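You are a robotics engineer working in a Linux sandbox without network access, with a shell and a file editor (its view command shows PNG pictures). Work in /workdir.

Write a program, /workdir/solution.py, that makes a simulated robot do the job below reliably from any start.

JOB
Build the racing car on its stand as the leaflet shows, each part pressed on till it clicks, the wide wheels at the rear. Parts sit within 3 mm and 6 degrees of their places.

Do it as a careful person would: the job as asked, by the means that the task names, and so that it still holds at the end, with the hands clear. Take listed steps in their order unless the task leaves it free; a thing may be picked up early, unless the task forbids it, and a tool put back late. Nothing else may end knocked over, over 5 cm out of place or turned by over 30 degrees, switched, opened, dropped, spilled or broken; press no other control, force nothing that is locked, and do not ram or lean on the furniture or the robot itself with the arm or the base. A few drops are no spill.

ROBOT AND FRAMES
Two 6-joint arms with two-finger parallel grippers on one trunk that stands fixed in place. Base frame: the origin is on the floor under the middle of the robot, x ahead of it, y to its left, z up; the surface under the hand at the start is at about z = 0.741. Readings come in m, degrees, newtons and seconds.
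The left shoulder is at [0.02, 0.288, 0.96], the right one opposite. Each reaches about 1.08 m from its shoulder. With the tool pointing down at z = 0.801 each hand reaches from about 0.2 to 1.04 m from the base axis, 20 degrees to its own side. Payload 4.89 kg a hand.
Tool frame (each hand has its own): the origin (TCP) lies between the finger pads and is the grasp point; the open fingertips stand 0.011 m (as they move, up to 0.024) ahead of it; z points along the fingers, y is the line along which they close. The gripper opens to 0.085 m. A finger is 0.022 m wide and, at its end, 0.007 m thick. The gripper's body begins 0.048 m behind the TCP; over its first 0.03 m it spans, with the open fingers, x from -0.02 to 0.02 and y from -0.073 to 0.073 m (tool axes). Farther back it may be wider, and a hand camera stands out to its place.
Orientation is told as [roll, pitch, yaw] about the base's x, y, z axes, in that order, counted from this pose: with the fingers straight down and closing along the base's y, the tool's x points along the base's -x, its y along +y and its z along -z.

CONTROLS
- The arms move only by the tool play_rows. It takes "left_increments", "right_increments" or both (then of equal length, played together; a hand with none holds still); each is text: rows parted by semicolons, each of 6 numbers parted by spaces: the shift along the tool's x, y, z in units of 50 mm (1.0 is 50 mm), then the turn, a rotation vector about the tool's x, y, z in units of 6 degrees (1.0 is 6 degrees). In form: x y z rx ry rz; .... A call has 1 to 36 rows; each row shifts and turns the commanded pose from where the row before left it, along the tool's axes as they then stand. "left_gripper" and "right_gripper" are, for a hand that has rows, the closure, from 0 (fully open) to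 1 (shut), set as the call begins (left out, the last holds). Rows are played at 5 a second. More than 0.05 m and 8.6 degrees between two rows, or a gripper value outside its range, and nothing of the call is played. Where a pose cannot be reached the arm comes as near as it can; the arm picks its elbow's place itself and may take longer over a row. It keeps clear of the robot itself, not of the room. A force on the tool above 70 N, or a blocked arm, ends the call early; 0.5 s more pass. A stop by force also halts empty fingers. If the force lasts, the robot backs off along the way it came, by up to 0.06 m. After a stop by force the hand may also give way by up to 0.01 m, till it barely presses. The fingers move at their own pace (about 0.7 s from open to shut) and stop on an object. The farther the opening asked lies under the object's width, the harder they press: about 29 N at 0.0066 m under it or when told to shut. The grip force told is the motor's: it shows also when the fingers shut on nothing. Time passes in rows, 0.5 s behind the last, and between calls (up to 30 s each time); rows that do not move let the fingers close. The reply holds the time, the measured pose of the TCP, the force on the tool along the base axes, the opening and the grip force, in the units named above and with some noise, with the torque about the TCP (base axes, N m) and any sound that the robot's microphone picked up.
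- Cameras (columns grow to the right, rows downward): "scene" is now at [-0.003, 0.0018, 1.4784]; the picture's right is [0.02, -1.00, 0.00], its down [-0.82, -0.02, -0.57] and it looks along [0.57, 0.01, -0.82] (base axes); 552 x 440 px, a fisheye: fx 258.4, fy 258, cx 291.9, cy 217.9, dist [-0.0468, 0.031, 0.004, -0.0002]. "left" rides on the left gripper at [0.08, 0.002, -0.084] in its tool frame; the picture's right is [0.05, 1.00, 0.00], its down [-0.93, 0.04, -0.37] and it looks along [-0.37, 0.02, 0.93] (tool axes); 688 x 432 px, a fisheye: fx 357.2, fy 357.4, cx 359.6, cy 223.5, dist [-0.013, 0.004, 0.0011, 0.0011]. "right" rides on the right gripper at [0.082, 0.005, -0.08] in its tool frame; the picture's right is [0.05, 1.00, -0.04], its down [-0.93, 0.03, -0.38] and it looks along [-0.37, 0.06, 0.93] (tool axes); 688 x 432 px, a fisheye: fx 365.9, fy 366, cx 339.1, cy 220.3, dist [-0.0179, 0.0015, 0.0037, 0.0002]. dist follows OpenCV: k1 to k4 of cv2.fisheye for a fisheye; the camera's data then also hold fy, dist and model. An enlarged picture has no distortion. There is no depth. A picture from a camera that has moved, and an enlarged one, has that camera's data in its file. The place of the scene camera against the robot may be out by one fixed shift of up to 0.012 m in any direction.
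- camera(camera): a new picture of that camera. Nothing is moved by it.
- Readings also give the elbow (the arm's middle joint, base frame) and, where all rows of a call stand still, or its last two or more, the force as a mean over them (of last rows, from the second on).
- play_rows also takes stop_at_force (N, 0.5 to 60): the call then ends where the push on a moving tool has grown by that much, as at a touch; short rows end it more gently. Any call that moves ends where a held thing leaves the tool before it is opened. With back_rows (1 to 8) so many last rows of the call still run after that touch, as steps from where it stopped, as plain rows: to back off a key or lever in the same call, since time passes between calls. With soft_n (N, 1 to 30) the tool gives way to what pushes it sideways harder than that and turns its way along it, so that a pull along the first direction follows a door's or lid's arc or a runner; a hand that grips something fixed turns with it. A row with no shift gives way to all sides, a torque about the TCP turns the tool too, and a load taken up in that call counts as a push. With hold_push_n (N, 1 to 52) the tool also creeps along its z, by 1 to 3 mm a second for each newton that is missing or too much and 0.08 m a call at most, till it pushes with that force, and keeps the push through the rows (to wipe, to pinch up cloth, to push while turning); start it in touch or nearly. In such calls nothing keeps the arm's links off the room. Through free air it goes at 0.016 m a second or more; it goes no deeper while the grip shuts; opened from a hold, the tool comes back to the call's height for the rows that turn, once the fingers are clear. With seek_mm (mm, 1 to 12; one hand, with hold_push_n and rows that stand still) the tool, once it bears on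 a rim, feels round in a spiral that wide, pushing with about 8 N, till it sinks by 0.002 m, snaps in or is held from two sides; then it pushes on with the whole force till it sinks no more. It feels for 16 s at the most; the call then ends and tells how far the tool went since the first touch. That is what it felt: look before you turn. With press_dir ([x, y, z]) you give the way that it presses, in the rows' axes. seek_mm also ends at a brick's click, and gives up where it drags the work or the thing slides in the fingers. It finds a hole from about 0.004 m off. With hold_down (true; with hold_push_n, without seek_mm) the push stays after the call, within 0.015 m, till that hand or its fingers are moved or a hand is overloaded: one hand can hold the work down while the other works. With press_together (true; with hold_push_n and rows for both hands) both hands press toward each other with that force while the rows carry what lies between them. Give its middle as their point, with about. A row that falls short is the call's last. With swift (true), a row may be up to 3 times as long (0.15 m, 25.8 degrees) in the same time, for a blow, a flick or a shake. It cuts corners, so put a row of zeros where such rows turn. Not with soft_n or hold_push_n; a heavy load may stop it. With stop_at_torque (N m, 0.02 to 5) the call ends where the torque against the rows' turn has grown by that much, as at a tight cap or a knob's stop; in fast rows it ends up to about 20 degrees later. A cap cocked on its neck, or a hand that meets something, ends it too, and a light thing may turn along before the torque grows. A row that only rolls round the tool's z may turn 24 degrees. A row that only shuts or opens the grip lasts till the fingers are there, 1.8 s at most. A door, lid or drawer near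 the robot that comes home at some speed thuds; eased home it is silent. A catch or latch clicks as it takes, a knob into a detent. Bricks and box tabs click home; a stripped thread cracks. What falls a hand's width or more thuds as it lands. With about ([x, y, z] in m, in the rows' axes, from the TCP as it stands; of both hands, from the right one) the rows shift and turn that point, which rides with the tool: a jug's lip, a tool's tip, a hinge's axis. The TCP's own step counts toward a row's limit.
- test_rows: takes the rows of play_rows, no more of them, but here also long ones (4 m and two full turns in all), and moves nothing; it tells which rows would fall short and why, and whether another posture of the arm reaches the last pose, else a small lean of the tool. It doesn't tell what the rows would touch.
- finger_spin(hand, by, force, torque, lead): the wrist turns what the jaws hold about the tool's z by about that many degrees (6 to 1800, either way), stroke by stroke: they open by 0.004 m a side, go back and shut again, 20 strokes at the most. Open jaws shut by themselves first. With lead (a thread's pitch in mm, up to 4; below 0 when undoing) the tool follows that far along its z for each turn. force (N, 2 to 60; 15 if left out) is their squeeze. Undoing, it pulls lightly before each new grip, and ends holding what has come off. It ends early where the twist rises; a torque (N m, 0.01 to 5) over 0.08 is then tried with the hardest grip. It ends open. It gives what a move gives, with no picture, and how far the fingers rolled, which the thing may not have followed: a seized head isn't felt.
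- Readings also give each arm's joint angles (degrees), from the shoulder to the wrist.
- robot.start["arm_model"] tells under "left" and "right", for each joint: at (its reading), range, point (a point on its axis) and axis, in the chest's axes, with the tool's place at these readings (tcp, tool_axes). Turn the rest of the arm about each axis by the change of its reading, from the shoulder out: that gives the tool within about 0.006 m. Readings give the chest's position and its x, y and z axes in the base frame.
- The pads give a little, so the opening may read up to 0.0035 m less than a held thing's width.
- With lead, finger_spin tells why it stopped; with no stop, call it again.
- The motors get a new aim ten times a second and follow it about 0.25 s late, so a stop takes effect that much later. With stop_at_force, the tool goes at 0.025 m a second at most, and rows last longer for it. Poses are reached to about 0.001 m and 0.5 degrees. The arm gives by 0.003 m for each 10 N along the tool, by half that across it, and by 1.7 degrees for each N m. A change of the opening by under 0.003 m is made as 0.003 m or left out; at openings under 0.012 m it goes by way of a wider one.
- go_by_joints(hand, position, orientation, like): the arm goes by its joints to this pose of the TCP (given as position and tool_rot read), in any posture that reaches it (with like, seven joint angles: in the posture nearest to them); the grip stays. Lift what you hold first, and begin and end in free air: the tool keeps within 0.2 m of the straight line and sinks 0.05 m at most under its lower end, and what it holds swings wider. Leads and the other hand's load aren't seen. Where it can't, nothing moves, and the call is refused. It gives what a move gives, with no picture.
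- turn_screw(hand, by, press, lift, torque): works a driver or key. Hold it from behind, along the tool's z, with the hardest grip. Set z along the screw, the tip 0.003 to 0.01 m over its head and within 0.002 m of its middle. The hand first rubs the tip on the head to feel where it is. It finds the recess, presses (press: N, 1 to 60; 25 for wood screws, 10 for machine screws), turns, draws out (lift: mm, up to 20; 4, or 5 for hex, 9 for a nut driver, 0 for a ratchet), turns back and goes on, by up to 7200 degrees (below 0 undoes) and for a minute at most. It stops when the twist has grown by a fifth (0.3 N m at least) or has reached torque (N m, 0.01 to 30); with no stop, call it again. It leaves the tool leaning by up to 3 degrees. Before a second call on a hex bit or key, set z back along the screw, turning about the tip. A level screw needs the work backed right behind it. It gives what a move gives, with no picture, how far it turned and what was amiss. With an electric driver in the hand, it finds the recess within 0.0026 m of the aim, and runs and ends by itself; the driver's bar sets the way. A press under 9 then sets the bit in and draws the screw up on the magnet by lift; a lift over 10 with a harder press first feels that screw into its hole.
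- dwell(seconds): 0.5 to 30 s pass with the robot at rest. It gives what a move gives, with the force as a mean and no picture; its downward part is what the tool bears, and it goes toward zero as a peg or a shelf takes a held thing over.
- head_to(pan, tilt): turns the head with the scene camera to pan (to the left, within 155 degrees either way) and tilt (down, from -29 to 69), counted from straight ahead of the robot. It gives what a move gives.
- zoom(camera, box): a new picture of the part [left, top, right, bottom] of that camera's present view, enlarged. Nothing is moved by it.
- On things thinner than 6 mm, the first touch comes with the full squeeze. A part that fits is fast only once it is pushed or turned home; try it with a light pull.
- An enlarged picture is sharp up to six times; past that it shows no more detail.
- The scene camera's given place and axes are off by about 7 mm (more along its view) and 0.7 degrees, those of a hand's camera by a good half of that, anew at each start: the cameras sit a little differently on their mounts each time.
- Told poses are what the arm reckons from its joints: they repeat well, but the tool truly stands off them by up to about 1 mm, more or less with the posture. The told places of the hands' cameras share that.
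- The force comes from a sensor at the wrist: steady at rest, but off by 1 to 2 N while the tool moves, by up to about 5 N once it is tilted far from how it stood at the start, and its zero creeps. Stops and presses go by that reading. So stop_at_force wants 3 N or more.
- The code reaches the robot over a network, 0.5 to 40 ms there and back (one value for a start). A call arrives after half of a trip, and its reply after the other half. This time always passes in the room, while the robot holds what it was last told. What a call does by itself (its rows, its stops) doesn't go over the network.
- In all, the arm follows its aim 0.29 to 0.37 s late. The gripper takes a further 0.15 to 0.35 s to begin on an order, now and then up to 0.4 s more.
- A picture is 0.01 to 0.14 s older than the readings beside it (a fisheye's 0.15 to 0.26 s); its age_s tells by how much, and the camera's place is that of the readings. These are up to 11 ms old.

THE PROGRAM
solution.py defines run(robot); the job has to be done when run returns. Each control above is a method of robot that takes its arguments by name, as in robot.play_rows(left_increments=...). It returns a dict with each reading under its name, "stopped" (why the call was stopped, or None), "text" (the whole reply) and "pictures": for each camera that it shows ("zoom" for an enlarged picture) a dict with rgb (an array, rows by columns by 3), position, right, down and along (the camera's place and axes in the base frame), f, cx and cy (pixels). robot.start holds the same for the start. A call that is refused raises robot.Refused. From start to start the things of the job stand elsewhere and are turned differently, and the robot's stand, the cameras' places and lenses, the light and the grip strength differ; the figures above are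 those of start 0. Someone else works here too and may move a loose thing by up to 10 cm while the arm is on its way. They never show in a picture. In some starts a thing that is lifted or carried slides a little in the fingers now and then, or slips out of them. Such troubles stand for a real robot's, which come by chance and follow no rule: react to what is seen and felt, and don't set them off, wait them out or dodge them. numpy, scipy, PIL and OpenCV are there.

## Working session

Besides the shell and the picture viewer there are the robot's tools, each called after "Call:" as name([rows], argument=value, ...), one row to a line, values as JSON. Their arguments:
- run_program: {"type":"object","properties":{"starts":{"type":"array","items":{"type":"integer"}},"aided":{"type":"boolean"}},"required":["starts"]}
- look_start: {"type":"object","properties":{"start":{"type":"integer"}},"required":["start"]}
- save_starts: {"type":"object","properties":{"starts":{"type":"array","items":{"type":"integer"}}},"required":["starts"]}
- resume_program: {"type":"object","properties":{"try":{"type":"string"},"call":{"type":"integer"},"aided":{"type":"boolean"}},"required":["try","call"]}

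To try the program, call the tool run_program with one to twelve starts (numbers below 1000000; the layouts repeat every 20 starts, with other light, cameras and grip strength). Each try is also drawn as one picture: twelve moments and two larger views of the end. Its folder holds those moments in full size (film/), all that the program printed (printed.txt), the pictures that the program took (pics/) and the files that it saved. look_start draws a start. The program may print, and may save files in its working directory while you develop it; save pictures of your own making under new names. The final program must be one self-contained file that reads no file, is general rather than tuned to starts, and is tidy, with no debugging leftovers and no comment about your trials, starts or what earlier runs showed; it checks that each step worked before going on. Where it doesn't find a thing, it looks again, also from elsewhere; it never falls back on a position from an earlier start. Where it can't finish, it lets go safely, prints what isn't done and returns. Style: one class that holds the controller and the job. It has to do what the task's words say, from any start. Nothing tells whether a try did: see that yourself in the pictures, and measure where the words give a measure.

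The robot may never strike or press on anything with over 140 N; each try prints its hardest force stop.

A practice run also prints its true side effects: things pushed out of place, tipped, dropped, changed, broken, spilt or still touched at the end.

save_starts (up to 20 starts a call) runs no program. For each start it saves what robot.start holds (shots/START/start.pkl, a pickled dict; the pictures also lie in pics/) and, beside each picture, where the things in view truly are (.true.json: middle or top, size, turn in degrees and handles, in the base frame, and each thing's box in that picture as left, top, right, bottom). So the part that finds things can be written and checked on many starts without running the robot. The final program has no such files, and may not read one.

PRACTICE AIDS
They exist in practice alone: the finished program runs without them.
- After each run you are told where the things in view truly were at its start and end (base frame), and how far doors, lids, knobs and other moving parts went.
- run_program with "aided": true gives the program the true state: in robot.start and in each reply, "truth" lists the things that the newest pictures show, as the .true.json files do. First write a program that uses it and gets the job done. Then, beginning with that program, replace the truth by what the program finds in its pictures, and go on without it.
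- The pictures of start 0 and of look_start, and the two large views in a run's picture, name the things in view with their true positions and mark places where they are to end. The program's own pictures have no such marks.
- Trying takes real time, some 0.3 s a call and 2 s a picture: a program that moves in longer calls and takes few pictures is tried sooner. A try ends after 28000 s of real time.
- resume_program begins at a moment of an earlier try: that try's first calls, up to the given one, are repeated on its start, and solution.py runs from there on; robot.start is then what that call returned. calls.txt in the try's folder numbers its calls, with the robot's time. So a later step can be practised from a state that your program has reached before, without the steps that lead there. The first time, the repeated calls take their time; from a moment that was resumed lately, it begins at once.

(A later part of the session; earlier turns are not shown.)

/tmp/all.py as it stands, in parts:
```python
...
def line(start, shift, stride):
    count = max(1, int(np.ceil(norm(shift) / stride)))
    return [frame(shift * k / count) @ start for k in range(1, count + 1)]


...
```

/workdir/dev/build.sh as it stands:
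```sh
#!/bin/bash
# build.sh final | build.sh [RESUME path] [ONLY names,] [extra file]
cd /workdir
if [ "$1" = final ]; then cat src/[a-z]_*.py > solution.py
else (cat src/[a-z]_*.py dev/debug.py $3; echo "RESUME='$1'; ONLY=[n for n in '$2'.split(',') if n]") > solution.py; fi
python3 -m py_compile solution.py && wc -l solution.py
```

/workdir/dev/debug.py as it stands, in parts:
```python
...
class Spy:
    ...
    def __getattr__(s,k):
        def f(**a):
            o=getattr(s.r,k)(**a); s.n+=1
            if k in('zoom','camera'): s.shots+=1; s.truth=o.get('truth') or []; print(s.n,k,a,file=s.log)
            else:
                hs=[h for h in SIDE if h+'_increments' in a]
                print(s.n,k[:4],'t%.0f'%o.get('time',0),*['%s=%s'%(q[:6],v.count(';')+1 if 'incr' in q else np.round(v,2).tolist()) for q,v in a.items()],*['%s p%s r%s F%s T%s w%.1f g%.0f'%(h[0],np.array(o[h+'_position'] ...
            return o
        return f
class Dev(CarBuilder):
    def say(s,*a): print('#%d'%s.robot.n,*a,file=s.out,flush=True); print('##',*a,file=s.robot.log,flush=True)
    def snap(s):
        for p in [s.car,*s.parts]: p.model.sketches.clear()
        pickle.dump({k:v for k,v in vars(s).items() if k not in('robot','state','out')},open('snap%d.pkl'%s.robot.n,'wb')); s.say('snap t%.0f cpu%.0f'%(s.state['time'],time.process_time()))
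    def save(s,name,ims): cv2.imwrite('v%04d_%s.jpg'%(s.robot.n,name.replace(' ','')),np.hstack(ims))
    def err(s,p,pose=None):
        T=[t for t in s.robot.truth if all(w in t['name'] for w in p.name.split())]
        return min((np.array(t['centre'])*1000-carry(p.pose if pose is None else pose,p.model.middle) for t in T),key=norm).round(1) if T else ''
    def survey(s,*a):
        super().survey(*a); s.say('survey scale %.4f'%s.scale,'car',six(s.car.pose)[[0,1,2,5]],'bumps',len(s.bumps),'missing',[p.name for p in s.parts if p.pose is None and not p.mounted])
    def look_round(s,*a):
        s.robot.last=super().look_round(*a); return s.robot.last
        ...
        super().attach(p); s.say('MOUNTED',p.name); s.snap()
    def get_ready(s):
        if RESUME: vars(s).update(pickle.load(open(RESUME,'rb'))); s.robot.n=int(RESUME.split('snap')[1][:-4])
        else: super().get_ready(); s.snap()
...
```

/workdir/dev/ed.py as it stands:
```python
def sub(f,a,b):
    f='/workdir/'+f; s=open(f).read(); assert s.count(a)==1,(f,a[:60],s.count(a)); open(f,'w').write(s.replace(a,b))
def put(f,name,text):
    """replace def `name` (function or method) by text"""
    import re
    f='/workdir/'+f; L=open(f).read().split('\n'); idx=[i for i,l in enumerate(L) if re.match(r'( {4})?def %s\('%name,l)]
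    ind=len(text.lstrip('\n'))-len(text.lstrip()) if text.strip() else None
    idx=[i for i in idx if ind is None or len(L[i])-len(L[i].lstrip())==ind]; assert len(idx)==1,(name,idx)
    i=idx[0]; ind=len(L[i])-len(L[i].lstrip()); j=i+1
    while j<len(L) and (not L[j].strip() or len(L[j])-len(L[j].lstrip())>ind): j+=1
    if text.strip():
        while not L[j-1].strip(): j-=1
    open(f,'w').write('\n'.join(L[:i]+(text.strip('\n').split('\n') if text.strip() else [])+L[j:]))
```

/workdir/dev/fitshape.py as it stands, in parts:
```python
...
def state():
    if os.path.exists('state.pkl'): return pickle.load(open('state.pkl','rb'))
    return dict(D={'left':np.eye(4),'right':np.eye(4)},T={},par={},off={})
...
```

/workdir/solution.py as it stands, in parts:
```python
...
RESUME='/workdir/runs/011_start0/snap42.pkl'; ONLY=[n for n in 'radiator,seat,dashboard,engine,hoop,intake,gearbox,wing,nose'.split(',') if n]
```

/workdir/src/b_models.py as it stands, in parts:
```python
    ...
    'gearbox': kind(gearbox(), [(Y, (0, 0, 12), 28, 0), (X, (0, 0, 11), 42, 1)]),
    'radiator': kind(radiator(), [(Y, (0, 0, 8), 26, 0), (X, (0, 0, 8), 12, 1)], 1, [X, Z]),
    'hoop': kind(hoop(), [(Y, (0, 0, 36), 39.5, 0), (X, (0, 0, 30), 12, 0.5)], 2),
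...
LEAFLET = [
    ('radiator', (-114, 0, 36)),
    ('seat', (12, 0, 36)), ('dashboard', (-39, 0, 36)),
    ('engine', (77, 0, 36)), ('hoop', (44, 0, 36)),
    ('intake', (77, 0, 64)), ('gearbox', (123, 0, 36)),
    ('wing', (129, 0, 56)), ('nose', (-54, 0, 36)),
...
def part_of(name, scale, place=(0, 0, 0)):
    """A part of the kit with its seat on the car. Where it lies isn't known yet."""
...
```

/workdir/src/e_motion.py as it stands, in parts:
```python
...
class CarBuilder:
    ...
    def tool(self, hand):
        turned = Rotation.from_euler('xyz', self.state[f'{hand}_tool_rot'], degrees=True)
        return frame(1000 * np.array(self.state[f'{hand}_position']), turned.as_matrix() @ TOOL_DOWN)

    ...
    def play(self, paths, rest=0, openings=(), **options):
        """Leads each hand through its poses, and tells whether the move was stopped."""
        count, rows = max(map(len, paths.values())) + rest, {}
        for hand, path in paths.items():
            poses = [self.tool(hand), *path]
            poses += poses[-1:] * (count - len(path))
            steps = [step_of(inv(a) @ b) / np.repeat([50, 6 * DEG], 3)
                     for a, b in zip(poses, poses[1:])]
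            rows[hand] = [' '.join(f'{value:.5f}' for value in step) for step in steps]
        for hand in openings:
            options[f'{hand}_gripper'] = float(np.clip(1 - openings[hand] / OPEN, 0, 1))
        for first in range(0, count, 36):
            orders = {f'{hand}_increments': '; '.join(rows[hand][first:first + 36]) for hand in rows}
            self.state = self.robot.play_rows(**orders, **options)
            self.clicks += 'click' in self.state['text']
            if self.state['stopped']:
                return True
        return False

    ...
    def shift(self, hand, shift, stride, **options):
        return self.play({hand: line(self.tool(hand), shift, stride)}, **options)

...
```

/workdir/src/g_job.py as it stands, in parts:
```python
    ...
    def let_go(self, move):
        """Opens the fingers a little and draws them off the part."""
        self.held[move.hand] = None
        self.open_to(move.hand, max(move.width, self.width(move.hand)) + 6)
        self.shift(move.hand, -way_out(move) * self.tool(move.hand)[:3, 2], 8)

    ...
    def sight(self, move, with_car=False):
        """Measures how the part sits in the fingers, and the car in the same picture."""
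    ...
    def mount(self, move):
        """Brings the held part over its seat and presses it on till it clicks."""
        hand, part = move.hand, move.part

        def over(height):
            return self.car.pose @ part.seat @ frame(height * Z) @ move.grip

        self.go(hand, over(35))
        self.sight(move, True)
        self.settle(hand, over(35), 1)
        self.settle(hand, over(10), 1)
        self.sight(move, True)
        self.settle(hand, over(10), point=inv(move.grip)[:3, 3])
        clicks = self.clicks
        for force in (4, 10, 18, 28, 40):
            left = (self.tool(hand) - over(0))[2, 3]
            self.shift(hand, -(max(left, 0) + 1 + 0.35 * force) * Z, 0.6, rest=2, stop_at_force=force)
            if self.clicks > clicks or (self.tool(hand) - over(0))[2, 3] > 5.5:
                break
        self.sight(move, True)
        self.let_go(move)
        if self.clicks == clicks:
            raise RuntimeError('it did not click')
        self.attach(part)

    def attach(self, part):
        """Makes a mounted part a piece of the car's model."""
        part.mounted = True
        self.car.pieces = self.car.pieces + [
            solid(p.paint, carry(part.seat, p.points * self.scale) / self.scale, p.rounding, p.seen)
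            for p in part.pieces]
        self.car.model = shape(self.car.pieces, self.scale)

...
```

Call:
resume_program(try="011_start0", call=42, aided=true)

```text
start 0: the program crashed; ended at 64 s after 0 calls; force stops 0; side effects: none; picture: runs/014_start0/film.png
truly, at the start (base frame, m): racing car chassis middle [0.76, -0.008, 0.78], turned -111.0 degrees; copper radiator middle [0.755, 0.157, 0.758], turned -70.0 degrees; green nose cowl middle [0.918, 0.237, 0.766], turned -92.0 degrees; tan racing seat middle [0.838, 0.307, 0.773], turned -155.0 degrees; black dashboard middle [0.566, 0.197, 0.751], turned -129.0 degrees; silver roll hoop middle [0.704, 0.258, 0.783], turned 52.0 degrees; racing engine middle [0.846, -0.246, 0.769], turned 172.0 degrees; gold intake block middle [0.725, -0.272, 0.764], turned -121.0 degrees; grey gearbox middle [0.804, -0.383, 0.766], turned 155.0 degrees; yellow rear wing middle [0.732, -0.374, 0.768], turned -42.0 degrees; front racing wheel middle [0.642, 0.179, 0.776], turned 96.0 degrees; front racing wheel middle [0.641, 0.069, 0.776], turned 161.0 degrees; rear racing wheel middle [0.629, -0.139, 0.778], turned 97.0 degrees; rear racing wheel middle [0.608, -0.24, 0.778], turned 85.0 degrees; blue project board middle [0.75, -0.038, 0.751], turned -94.0 degrees
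truly, at the end (base frame, m): racing car chassis middle [0.76, -0.008, 0.78], turned -111.0 degrees; copper radiator middle [0.755, 0.157, 0.758], turned -70.0 degrees; green nose cowl middle [0.918, 0.237, 0.766], turned -92.0 degrees; tan racing seat middle [0.838, 0.307, 0.773], turned -155.0 degrees; black dashboard middle [0.566, 0.197, 0.751], turned -129.0 degrees; silver roll hoop middle [0.704, 0.258, 0.783], turned 52.0 degrees; racing engine middle [0.846, -0.246, 0.769], turned 172.0 degrees; gold intake block middle [0.725, -0.272, 0.764], turned -121.0 degrees; grey gearbox middle [0.804, -0.383, 0.766], turned 155.0 degrees; yellow rear wing middle [0.732, -0.374, 0.768], turned -42.0 degrees; front racing wheel middle [0.642, 0.179, 0.776], turned 96.0 degrees; front racing wheel middle [0.641, 0.069, 0.776], turned 161.0 degrees; rear racing wheel middle [0.629, -0.139, 0.778], turned 97.0 degrees; rear racing wheel middle [0.608, -0.24, 0.778], turned 85.0 degrees; blue project board middle [0.75, -0.038, 0.751], turned -94.0 degrees; racing car leaflet middle [1.037, -0.112, 0.874], turned -93.0 degrees
Traceback (most recent call last):
  File "solution.py", line 1656, in run
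    d=Dev(Spy(robot)); d.out=open('out.txt','w')
  File "solution.py", line 1081, in __init__
    self.mounts = {hand: inv(self.tool(hand)) @ camera_pose(self.lenses[hand]) for hand in SIDE}
                                                            ~~~~~~~~~~~^^^^^^
KeyError: 'left'
```

```bash
cd /workdir/runs/014* && cat out.txt; tail -12 log.txt | grep -v zoom | cut -c1-260
```

```text
cat: out.txt: No such file or directory
```

```bash
cd /workdir/dev; python3 - <<'EOF'
from ed import *
sub('dev/debug.py','''class Dev(CarBuilder):
''','''class Dev(CarBuilder):
    def __init__(s,r):
        if RESUME: s.robot=r; s.state=r.start
        else: super().__init__(r)
''')
sub('dev/debug.py',"if k not in('robot','state','out')","if k not in('robot','out')")
EOF
./build.sh /workdir/runs/011_start0/snap42.pkl radiator,seat,dashboard,engine,hoop,intake,gearbox,wing,nose
```

```text
1662 solution.py
```

Call:
resume_program(try="011_start0", call=42, aided=true)

```text
start 0: the program ran to its end; ended at 173 s after 48 calls; force stops 0; side effects: the hand isn't clear of racer tub; picture: runs/015_start0/film.png
truly, at the start (base frame, m): racing car chassis middle [0.76, -0.008, 0.78], turned -111.0 degrees; copper radiator middle [0.755, 0.157, 0.758], turned -70.0 degrees; green nose cowl middle [0.918, 0.237, 0.766], turned -92.0 degrees; tan racing seat middle [0.838, 0.307, 0.773], turned -155.0 degrees; black dashboard middle [0.566, 0.197, 0.751], turned -129.0 degrees; silver roll hoop middle [0.704, 0.258, 0.783], turned 52.0 degrees; racing engine middle [0.846, -0.246, 0.769], turned 172.0 degrees; gold intake block middle [0.725, -0.272, 0.764], turned -121.0 degrees; grey gearbox middle [0.804, -0.383, 0.766], turned 155.0 degrees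; yellow rear wing middle [0.732, -0.374, 0.768], turned -42.0 degrees; front racing wheel middle [0.642, 0.179, 0.776], turned 96.0 degrees; front racing wheel middle [0.641, 0.069, 0.776], turned 161.0 degrees; rear racing wheel middle [0.629, -0.139, 0.778], turned 97.0 degrees; rear racing wheel middle [0.608, -0.24, 0.778], turned 85.0 degrees; blue project board middle [0.75, -0.038, 0.751], turned -94.0 degrees
truly, at the end (base frame, m): racing car chassis middle [0.76, -0.007, 0.78], turned -112.0 degrees; copper radiator middle [0.799, 0.092, 0.793], turned 69.0 degrees; green nose cowl middle [0.918, 0.237, 0.766], turned -92.0 degrees; tan racing seat middle [0.838, 0.307, 0.773], turned -155.0 degrees; black dashboard middle [0.566, 0.197, 0.751], turned -129.0 degrees; silver roll hoop middle [0.704, 0.258, 0.783], turned 52.0 degrees; racing engine middle [0.846, -0.246, 0.769], turned 172.0 degrees; gold intake block middle [0.725, -0.272, 0.764], turned -121.0 degrees; grey gearbox middle [0.804, -0.383, 0.766], turned 155.0 degrees; yellow rear wing middle [0.732, -0.374, 0.768], turned -42.0 degrees; front racing wheel middle [0.643, 0.179, 0.776], turned 96.0 degrees; front racing wheel middle [0.641, 0.069, 0.776], turned 161.0 degrees; rear racing wheel middle [0.629, -0.139, 0.778], turned 97.0 degrees; rear racing wheel middle [0.608, -0.24, 0.778], turned 85.0 degrees; blue project board middle [0.75, -0.038, 0.751], turned -94.0 degrees; racing car leaflet middle [1.037, -0.112, 0.874], turned -93.0 degrees
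exception
```

```bash
cd /workdir/runs/015* && cat out.txt; tail -12 log.txt | grep -v zoom | cut -c1-260
```

```text
#49 inspect radiator [754. 157. 758.] up [1.   0.   0.01] moved 0.5 2 [ 0.6  0.3 -0.1] m0.58
#49 pick radiator left w24.1+8 tip [ 2.   0.  13.2] z [-0.87  0.   -0.5 ] x [-0.5  0.   0.9] slant 29 60
#56   held w24.2 fix [ 0.04  0.17 -1.3  -0.02 -0.04  0.  ] match 0.81
#59   sight grip [ 0.11 -0.05  0.1   0.26 -0.21  0.03] car [0. 0. 0. 0.] at  m [0.81 0.63]
#70 inspect radiator [782. 229. 760.] up [0. 0. 1.] moved 1.3 180 [ 0.5 -0.5  0.2] m0.56
#70 pick radiator left w24.1+14 tip [0. 0. 6.] z [ 0.  0. -1.] x [-1.  0.  0.] slant 0 0
#76   held w24.2 fix [ 0.3  -0.11 -0.02  0.01  0.    0.04] match 0.74
#78   sight grip [-0.18  0.37 -0.14 -0.1   0.57  0.03] car [ 0.2   0.48  0.28 -0.07] at [-0.88 -0.83 33.93  0.01 -0.77  0.39] m [0.57 0.58]
#81   sight grip [-0.27 -0.22 -0.2  -0.47  0.6   0.05] car [-0.01 -0.05 -0.08 -0.04] at [-0.28  0.51  9.89 -0.77 -0.47  0.  ] m [0.61 0.53]
#88   sight grip [ 0.57  0.39  0.34  0.05 -0.08  0.5 ] car [ 0.2  -0.62 -0.05 -0.87] at [-1.12  0.21 -1.52  0.3   0.21  1.24] m [0.53 0.35]
#90 build_in:1651 build_in:1566 mount:1548 RuntimeError('it did not click')
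##   sight grip [-0.27 -0.22 -0.2  -0.47  0.6   0.05] car [-0.01 -0.05 -0.08 -0.04] at [-0.28  0.51  9.89 -0.77 -0.47  0.  ] m [0.61 0.53]
82 play t147 left_i=3 stop_a=6 l p[796.7  91.1 826.9] r[   0.5    1.1 -110.7] F[ 0.   0.2 -0.1] T[-0.04 -0.01 -0.04] w24.2 g27  
83 play t151 left_i=24 stop_a=4 l p[796.7  90.9 817.8] r[   0.5    1.1 -110.7] F[-0.2  0.3  0.6] T[-0.07 -0.02 -0.02] w24.2 g28 stopped in row 20 (left hand): force ["stopped in row 20 (left hand): the force on the tool changed by as much as was asked; the com
84 play t154 left_i=12 stop_a=10 l p[797.   90.7 817.7] r[   0.5    1.1 -110.7] F[0.1 0.3 0.9] T[-0.06  0.   -0.02] w24.2 g27 stopped in row 11 (left hand): force ["stopped in row 11 (left hand): the force on the tool changed by as much as was asked; the comma
85 play t158 left_i=17 stop_a=18 l p[797.   90.6 817.7] r[   0.5    1.1 -110.7] F[-0.2  0.4  1.3] T[-0.07 -0.01 -0.02] w24.2 g27 stopped in row 17 (left hand): force ["stopped in row 17 (left hand): the force on the tool changed by as much as was asked; the co
86 play t163 left_i=22 stop_a=28 l p[797.2  90.5 817.5] r[   0.6    1.2 -110.7] F[-5.6  2.7 22.8] T[ 0.02  0.2  -0.02] w24.2 g28  
87 play t169 left_i=29 stop_a=40 l p[798.5  91.6 814.7] r[   0.6    1.3 -110.8] F[-12.4   8.3  48.2] T[ 0.1   0.44 -0.11] w24.2 g28  ['heard: snap']
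##   sight grip [ 0.57  0.39  0.34  0.05 -0.08  0.5 ] car [ 0.2  -0.62 -0.05 -0.87] at [-1.12  0.21 -1.52  0.3   0.21  1.24] m [0.53 0.35]
89 play t172 left_i=3 left_g=0.64 l p[798.2  90.9 815.1] r[   0.4    1.4 -111.2] F[ 0.2  0.3 -0.3] T[-0.05  0.03  0.  ] w30.0 g0  
90 play t173 left_i=3 l p[797.2  90.9 810. ] r[   0.5    0.9 -110.7] F[ 0.1  0.1 -0.1] T[-0.03  0.01 -0.03] w30.0 g0  
## build_in:1651 build_in:1566 mount:1548 RuntimeError('it did not click')
```

```bash
cd /workdir/runs/015*; python3 - <<'EOF'
import cv2,numpy as np
a=np.vstack([cv2.imread(f) for f in ('v0049_in_radiator.jpg','v0070_in_radiator.jpg')])
a=np.hstack([a,cv2.imread('v0081_si_radiator.jpg')]); cv2.imwrite('/workdir/pics/m.png',cv2.resize(a,None,fx=.8,fy=.8,interpolation=cv2.INTER_AREA))
EOF
```

```text
(no output)
```

View /workdir/pics/m.png

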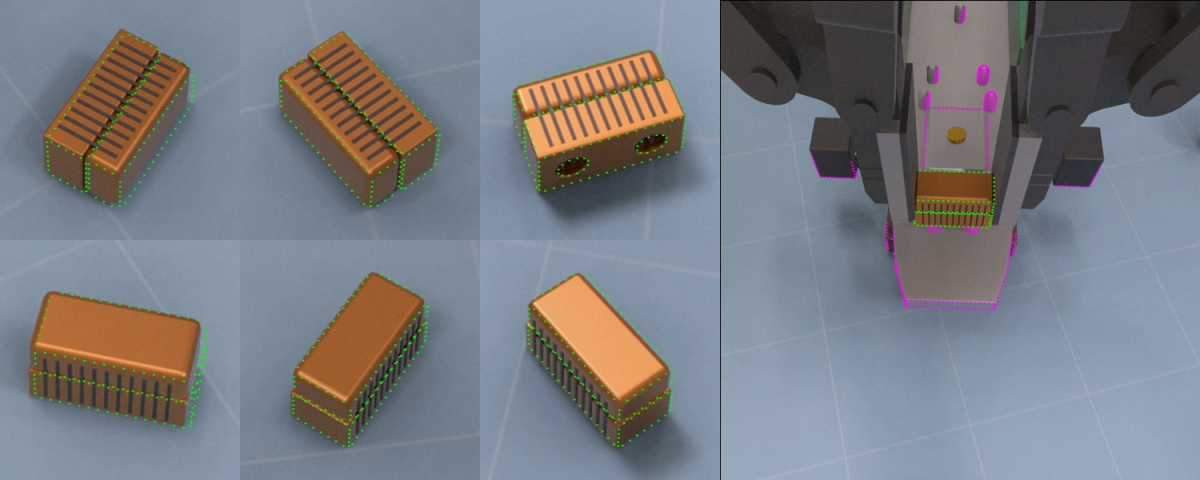

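```bash
cd /workdir/dev; python3 - <<'EOF'
from ed import *
sub('src/b_models.py',"(X, (0, 0, 8), 12, 1)], 1, [X, Z])","(X, (0, 0, 8), 12, 1)], 2, [X, Z])")
sub('src/e_motion.py',"self.clicks += 'click' in self.state['text']","sounds = self.state['text'].partition('heard:')[2].partition('\\n')[0]\n            self.clicks += 'snap' in sounds or 'click' in sounds")
sub('src/g_job.py','''        clicks = self.clicks
        for force in (4, 10, 18, 28, 40):
            left = (self.tool(hand) - over(0))[2, 3]
            self.shift(hand, -(max(left, 0) + 1 + 0.35 * force) * Z, 0.6, rest=2, stop_at_force=force)
            if self.clicks > clicks or (self.tool(hand) - over(0))[2, 3] > 5.5:
                break
        self.sight(move, True)
        self.let_go(move)
        if self.clicks == clicks:
            raise RuntimeError('it did not click')
        self.attach(part)
''','''        self.shift(hand, -16 * Z, 0.8, rest=2, stop_at_force=6)
        clicked = (self.tool(hand) - over(0))[2, 3] < 4.5 and self.press({hand: -Z})
        self.sight(move, True)
        self.let_go(move)
        if not clicked:
            raise RuntimeError('it did not click')
        self.attach(part)

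    def press(self, ways):
        """Pushes each hand straight along its way, ever harder, till it clicks; then eases off."""
        def step(shifts):
            return self.play({hand: line(self.tool(hand), shifts[hand], 2) for hand in ways}, rest=2)

        clicks, shifts = self.clicks, {}
        zeros = {hand: self.force(hand) for hand in ways}
        aims = {hand: self.tool(hand)[:3, 3] for hand in ways}
        for force in range(12, 61, 6):
            for hand, way in ways.items():
                missing = self.force(hand) - zeros[hand] + force * way
                shifts[hand] = 0.12 * missing + 0.25 * (missing @ way) * way
                aims[hand] = aims[hand] + shifts[hand]
            if step(shifts):
                return self.clicks > clicks
            if self.clicks > clicks:
                break
        step({hand: self.tool(hand)[:3, 3] - aims[hand] for hand in ways})
        return self.clicks > clicks
''')
sub('dev/debug.py',"'chest','head'","'chest','head','stopped'")
sub('dev/debug.py',"[:-4])\n","[:-4]); s.state=s.robot.start; s.refresh()\n")
sub('dev/debug.py',"    def get_ready(s):",'''    def refresh(s):
        for p,(n,place) in zip(s.parts,LEAFLET): vars(p).update({k:v for k,v in vars(part_of(n,s.scale,place)).items() if k not in('pose','mounted')})
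    def get_ready(s):''')
EOF
./build.sh /workdir/runs/011_start0/snap42.pkl radiator,seat,dashboard,engine,hoop,intake,gearbox,wing,nose
```

```text
1681 solution.py
```

Call:
resume_program(try="011_start0", call=42, aided=true)

```text
start 0: the program ran to its end; ended at 104 s after 16 calls; force stops 0; side effects: the hand isn't clear of racer radiator; picture: runs/016_start0/film.png
truly, at the start (base frame, m): racing car chassis middle [0.76, -0.008, 0.78], turned -111.0 degrees; copper radiator middle [0.755, 0.157, 0.758], turned -70.0 degrees; green nose cowl middle [0.918, 0.237, 0.766], turned -92.0 degrees; tan racing seat middle [0.838, 0.307, 0.773], turned -155.0 degrees; black dashboard middle [0.566, 0.197, 0.751], turned -129.0 degrees; silver roll hoop middle [0.704, 0.258, 0.783], turned 52.0 degrees; racing engine middle [0.846, -0.246, 0.769], turned 172.0 degrees; gold intake block middle [0.725, -0.272, 0.764], turned -121.0 degrees; grey gearbox middle [0.804, -0.383, 0.766], turned 155.0 degrees; yellow rear wing middle [0.732, -0.374, 0.768], turned -42.0 degrees; front racing wheel middle [0.642, 0.179, 0.776], turned 96.0 degrees; front racing wheel middle [0.641, 0.069, 0.776], turned 161.0 degrees; rear racing wheel middle [0.629, -0.139, 0.778], turned 97.0 degrees; rear racing wheel middle [0.608, -0.24, 0.778], turned 85.0 degrees; blue project board middle [0.75, -0.038, 0.751], turned -94.0 degrees
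truly, at the end (base frame, m): racing car chassis middle [0.76, -0.008, 0.78], turned -111.0 degrees; copper radiator middle [0.783, 0.221, 0.76], turned -133.0 degrees; green nose cowl middle [0.918, 0.237, 0.766], turned -92.0 degrees; tan racing seat middle [0.838, 0.307, 0.773], turned -155.0 degrees; black dashboard middle [0.566, 0.197, 0.751], turned -129.0 degrees; silver roll hoop middle [0.704, 0.258, 0.783], turned 52.0 degrees; racing engine middle [0.846, -0.246, 0.769], turned 172.0 degrees; gold intake block middle [0.725, -0.272, 0.764], turned -121.0 degrees; grey gearbox middle [0.804, -0.383, 0.766], turned 155.0 degrees; yellow rear wing middle [0.732, -0.374, 0.768], turned -42.0 degrees; front racing wheel middle [0.642, 0.179, 0.776], turned 96.0 degrees; front racing wheel middle [0.641, 0.069, 0.776], turned 161.0 degrees; rear racing wheel middle [0.629, -0.139, 0.778], turned 97.0 degrees; rear racing wheel middle [0.608, -0.24, 0.778], turned 85.0 degrees; blue project board middle [0.75, -0.038, 0.751], turned -94.0 degrees; racing car leaflet middle [1.037, -0.112, 0.874], turned -93.0 degrees
exception
```

```bash
cd /workdir/runs/016* && tail -n +8 out.txt; tail -14 log.txt | grep -v "zoom\|##" | cut -c1-200
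```

```text
50 play t91 left_i=25 left_g=0.62 l p[745.4 182.1 796.3] r[  0.1 -29.3 -69.9] F[ 0.1 -0.8  0.1] T[0.07 0.05 0.03] w32.8 g0  
52 play t93 left_i=3 stop_a=6 l p[746.6 180.  796.3] r[  0.1 -29.3 -69.9] F[-0.2 -0.2  0. ] T[-0.02  0.    0.03] w32.8 g0  
53 play t95 left_i=7 stop_a=6 l p[748.5 173.  781.8] r[  0.1 -29.3 -69.9] F[ 0.2 -0.4  0.1] T[0.03 0.06 0.01] w32.4 g0  
54 play t96 left_i=3 left_g=0.83 l p[748.5 173.1 781.8] r[  0.1 -29.3 -69.9] F[-0.1 -0.4  0.2] T[0.03 0.   0.03] w24.2 g24  
55 play t97 left_i=2 l p[748.5 173.1 781.8] r[  0.1 -29.3 -69.9] F[ 0.2 -0.4  0.5] T[0.04 0.02 0.02] w24.2 g24  
56 play t99 left_i=4 l p[748.4 172.7 801.3] r[  0.1 -29.3 -69.9] F[ 0.2 -0.4 -0.3] T[ 0.01  0.04 -0.02] w24.2 g25  
57 play t100 left_i=1 l p[748.6 172.9 808.4] r[  0.1 -29.3 -69.9] F[-0.1 -0.5 -0.3] T[ 0.01 -0.02  0.03] w24.2 g24  
58 play t104 left_i=21 l p[764.6 213.5 797.2] r[   0.2   60.  -134.9] F[-0.2 -3.3  0.4] T[0.22 0.   0.22] w14.4 g0 stopped in row 18 (left hand): the held thing left the tool 
```

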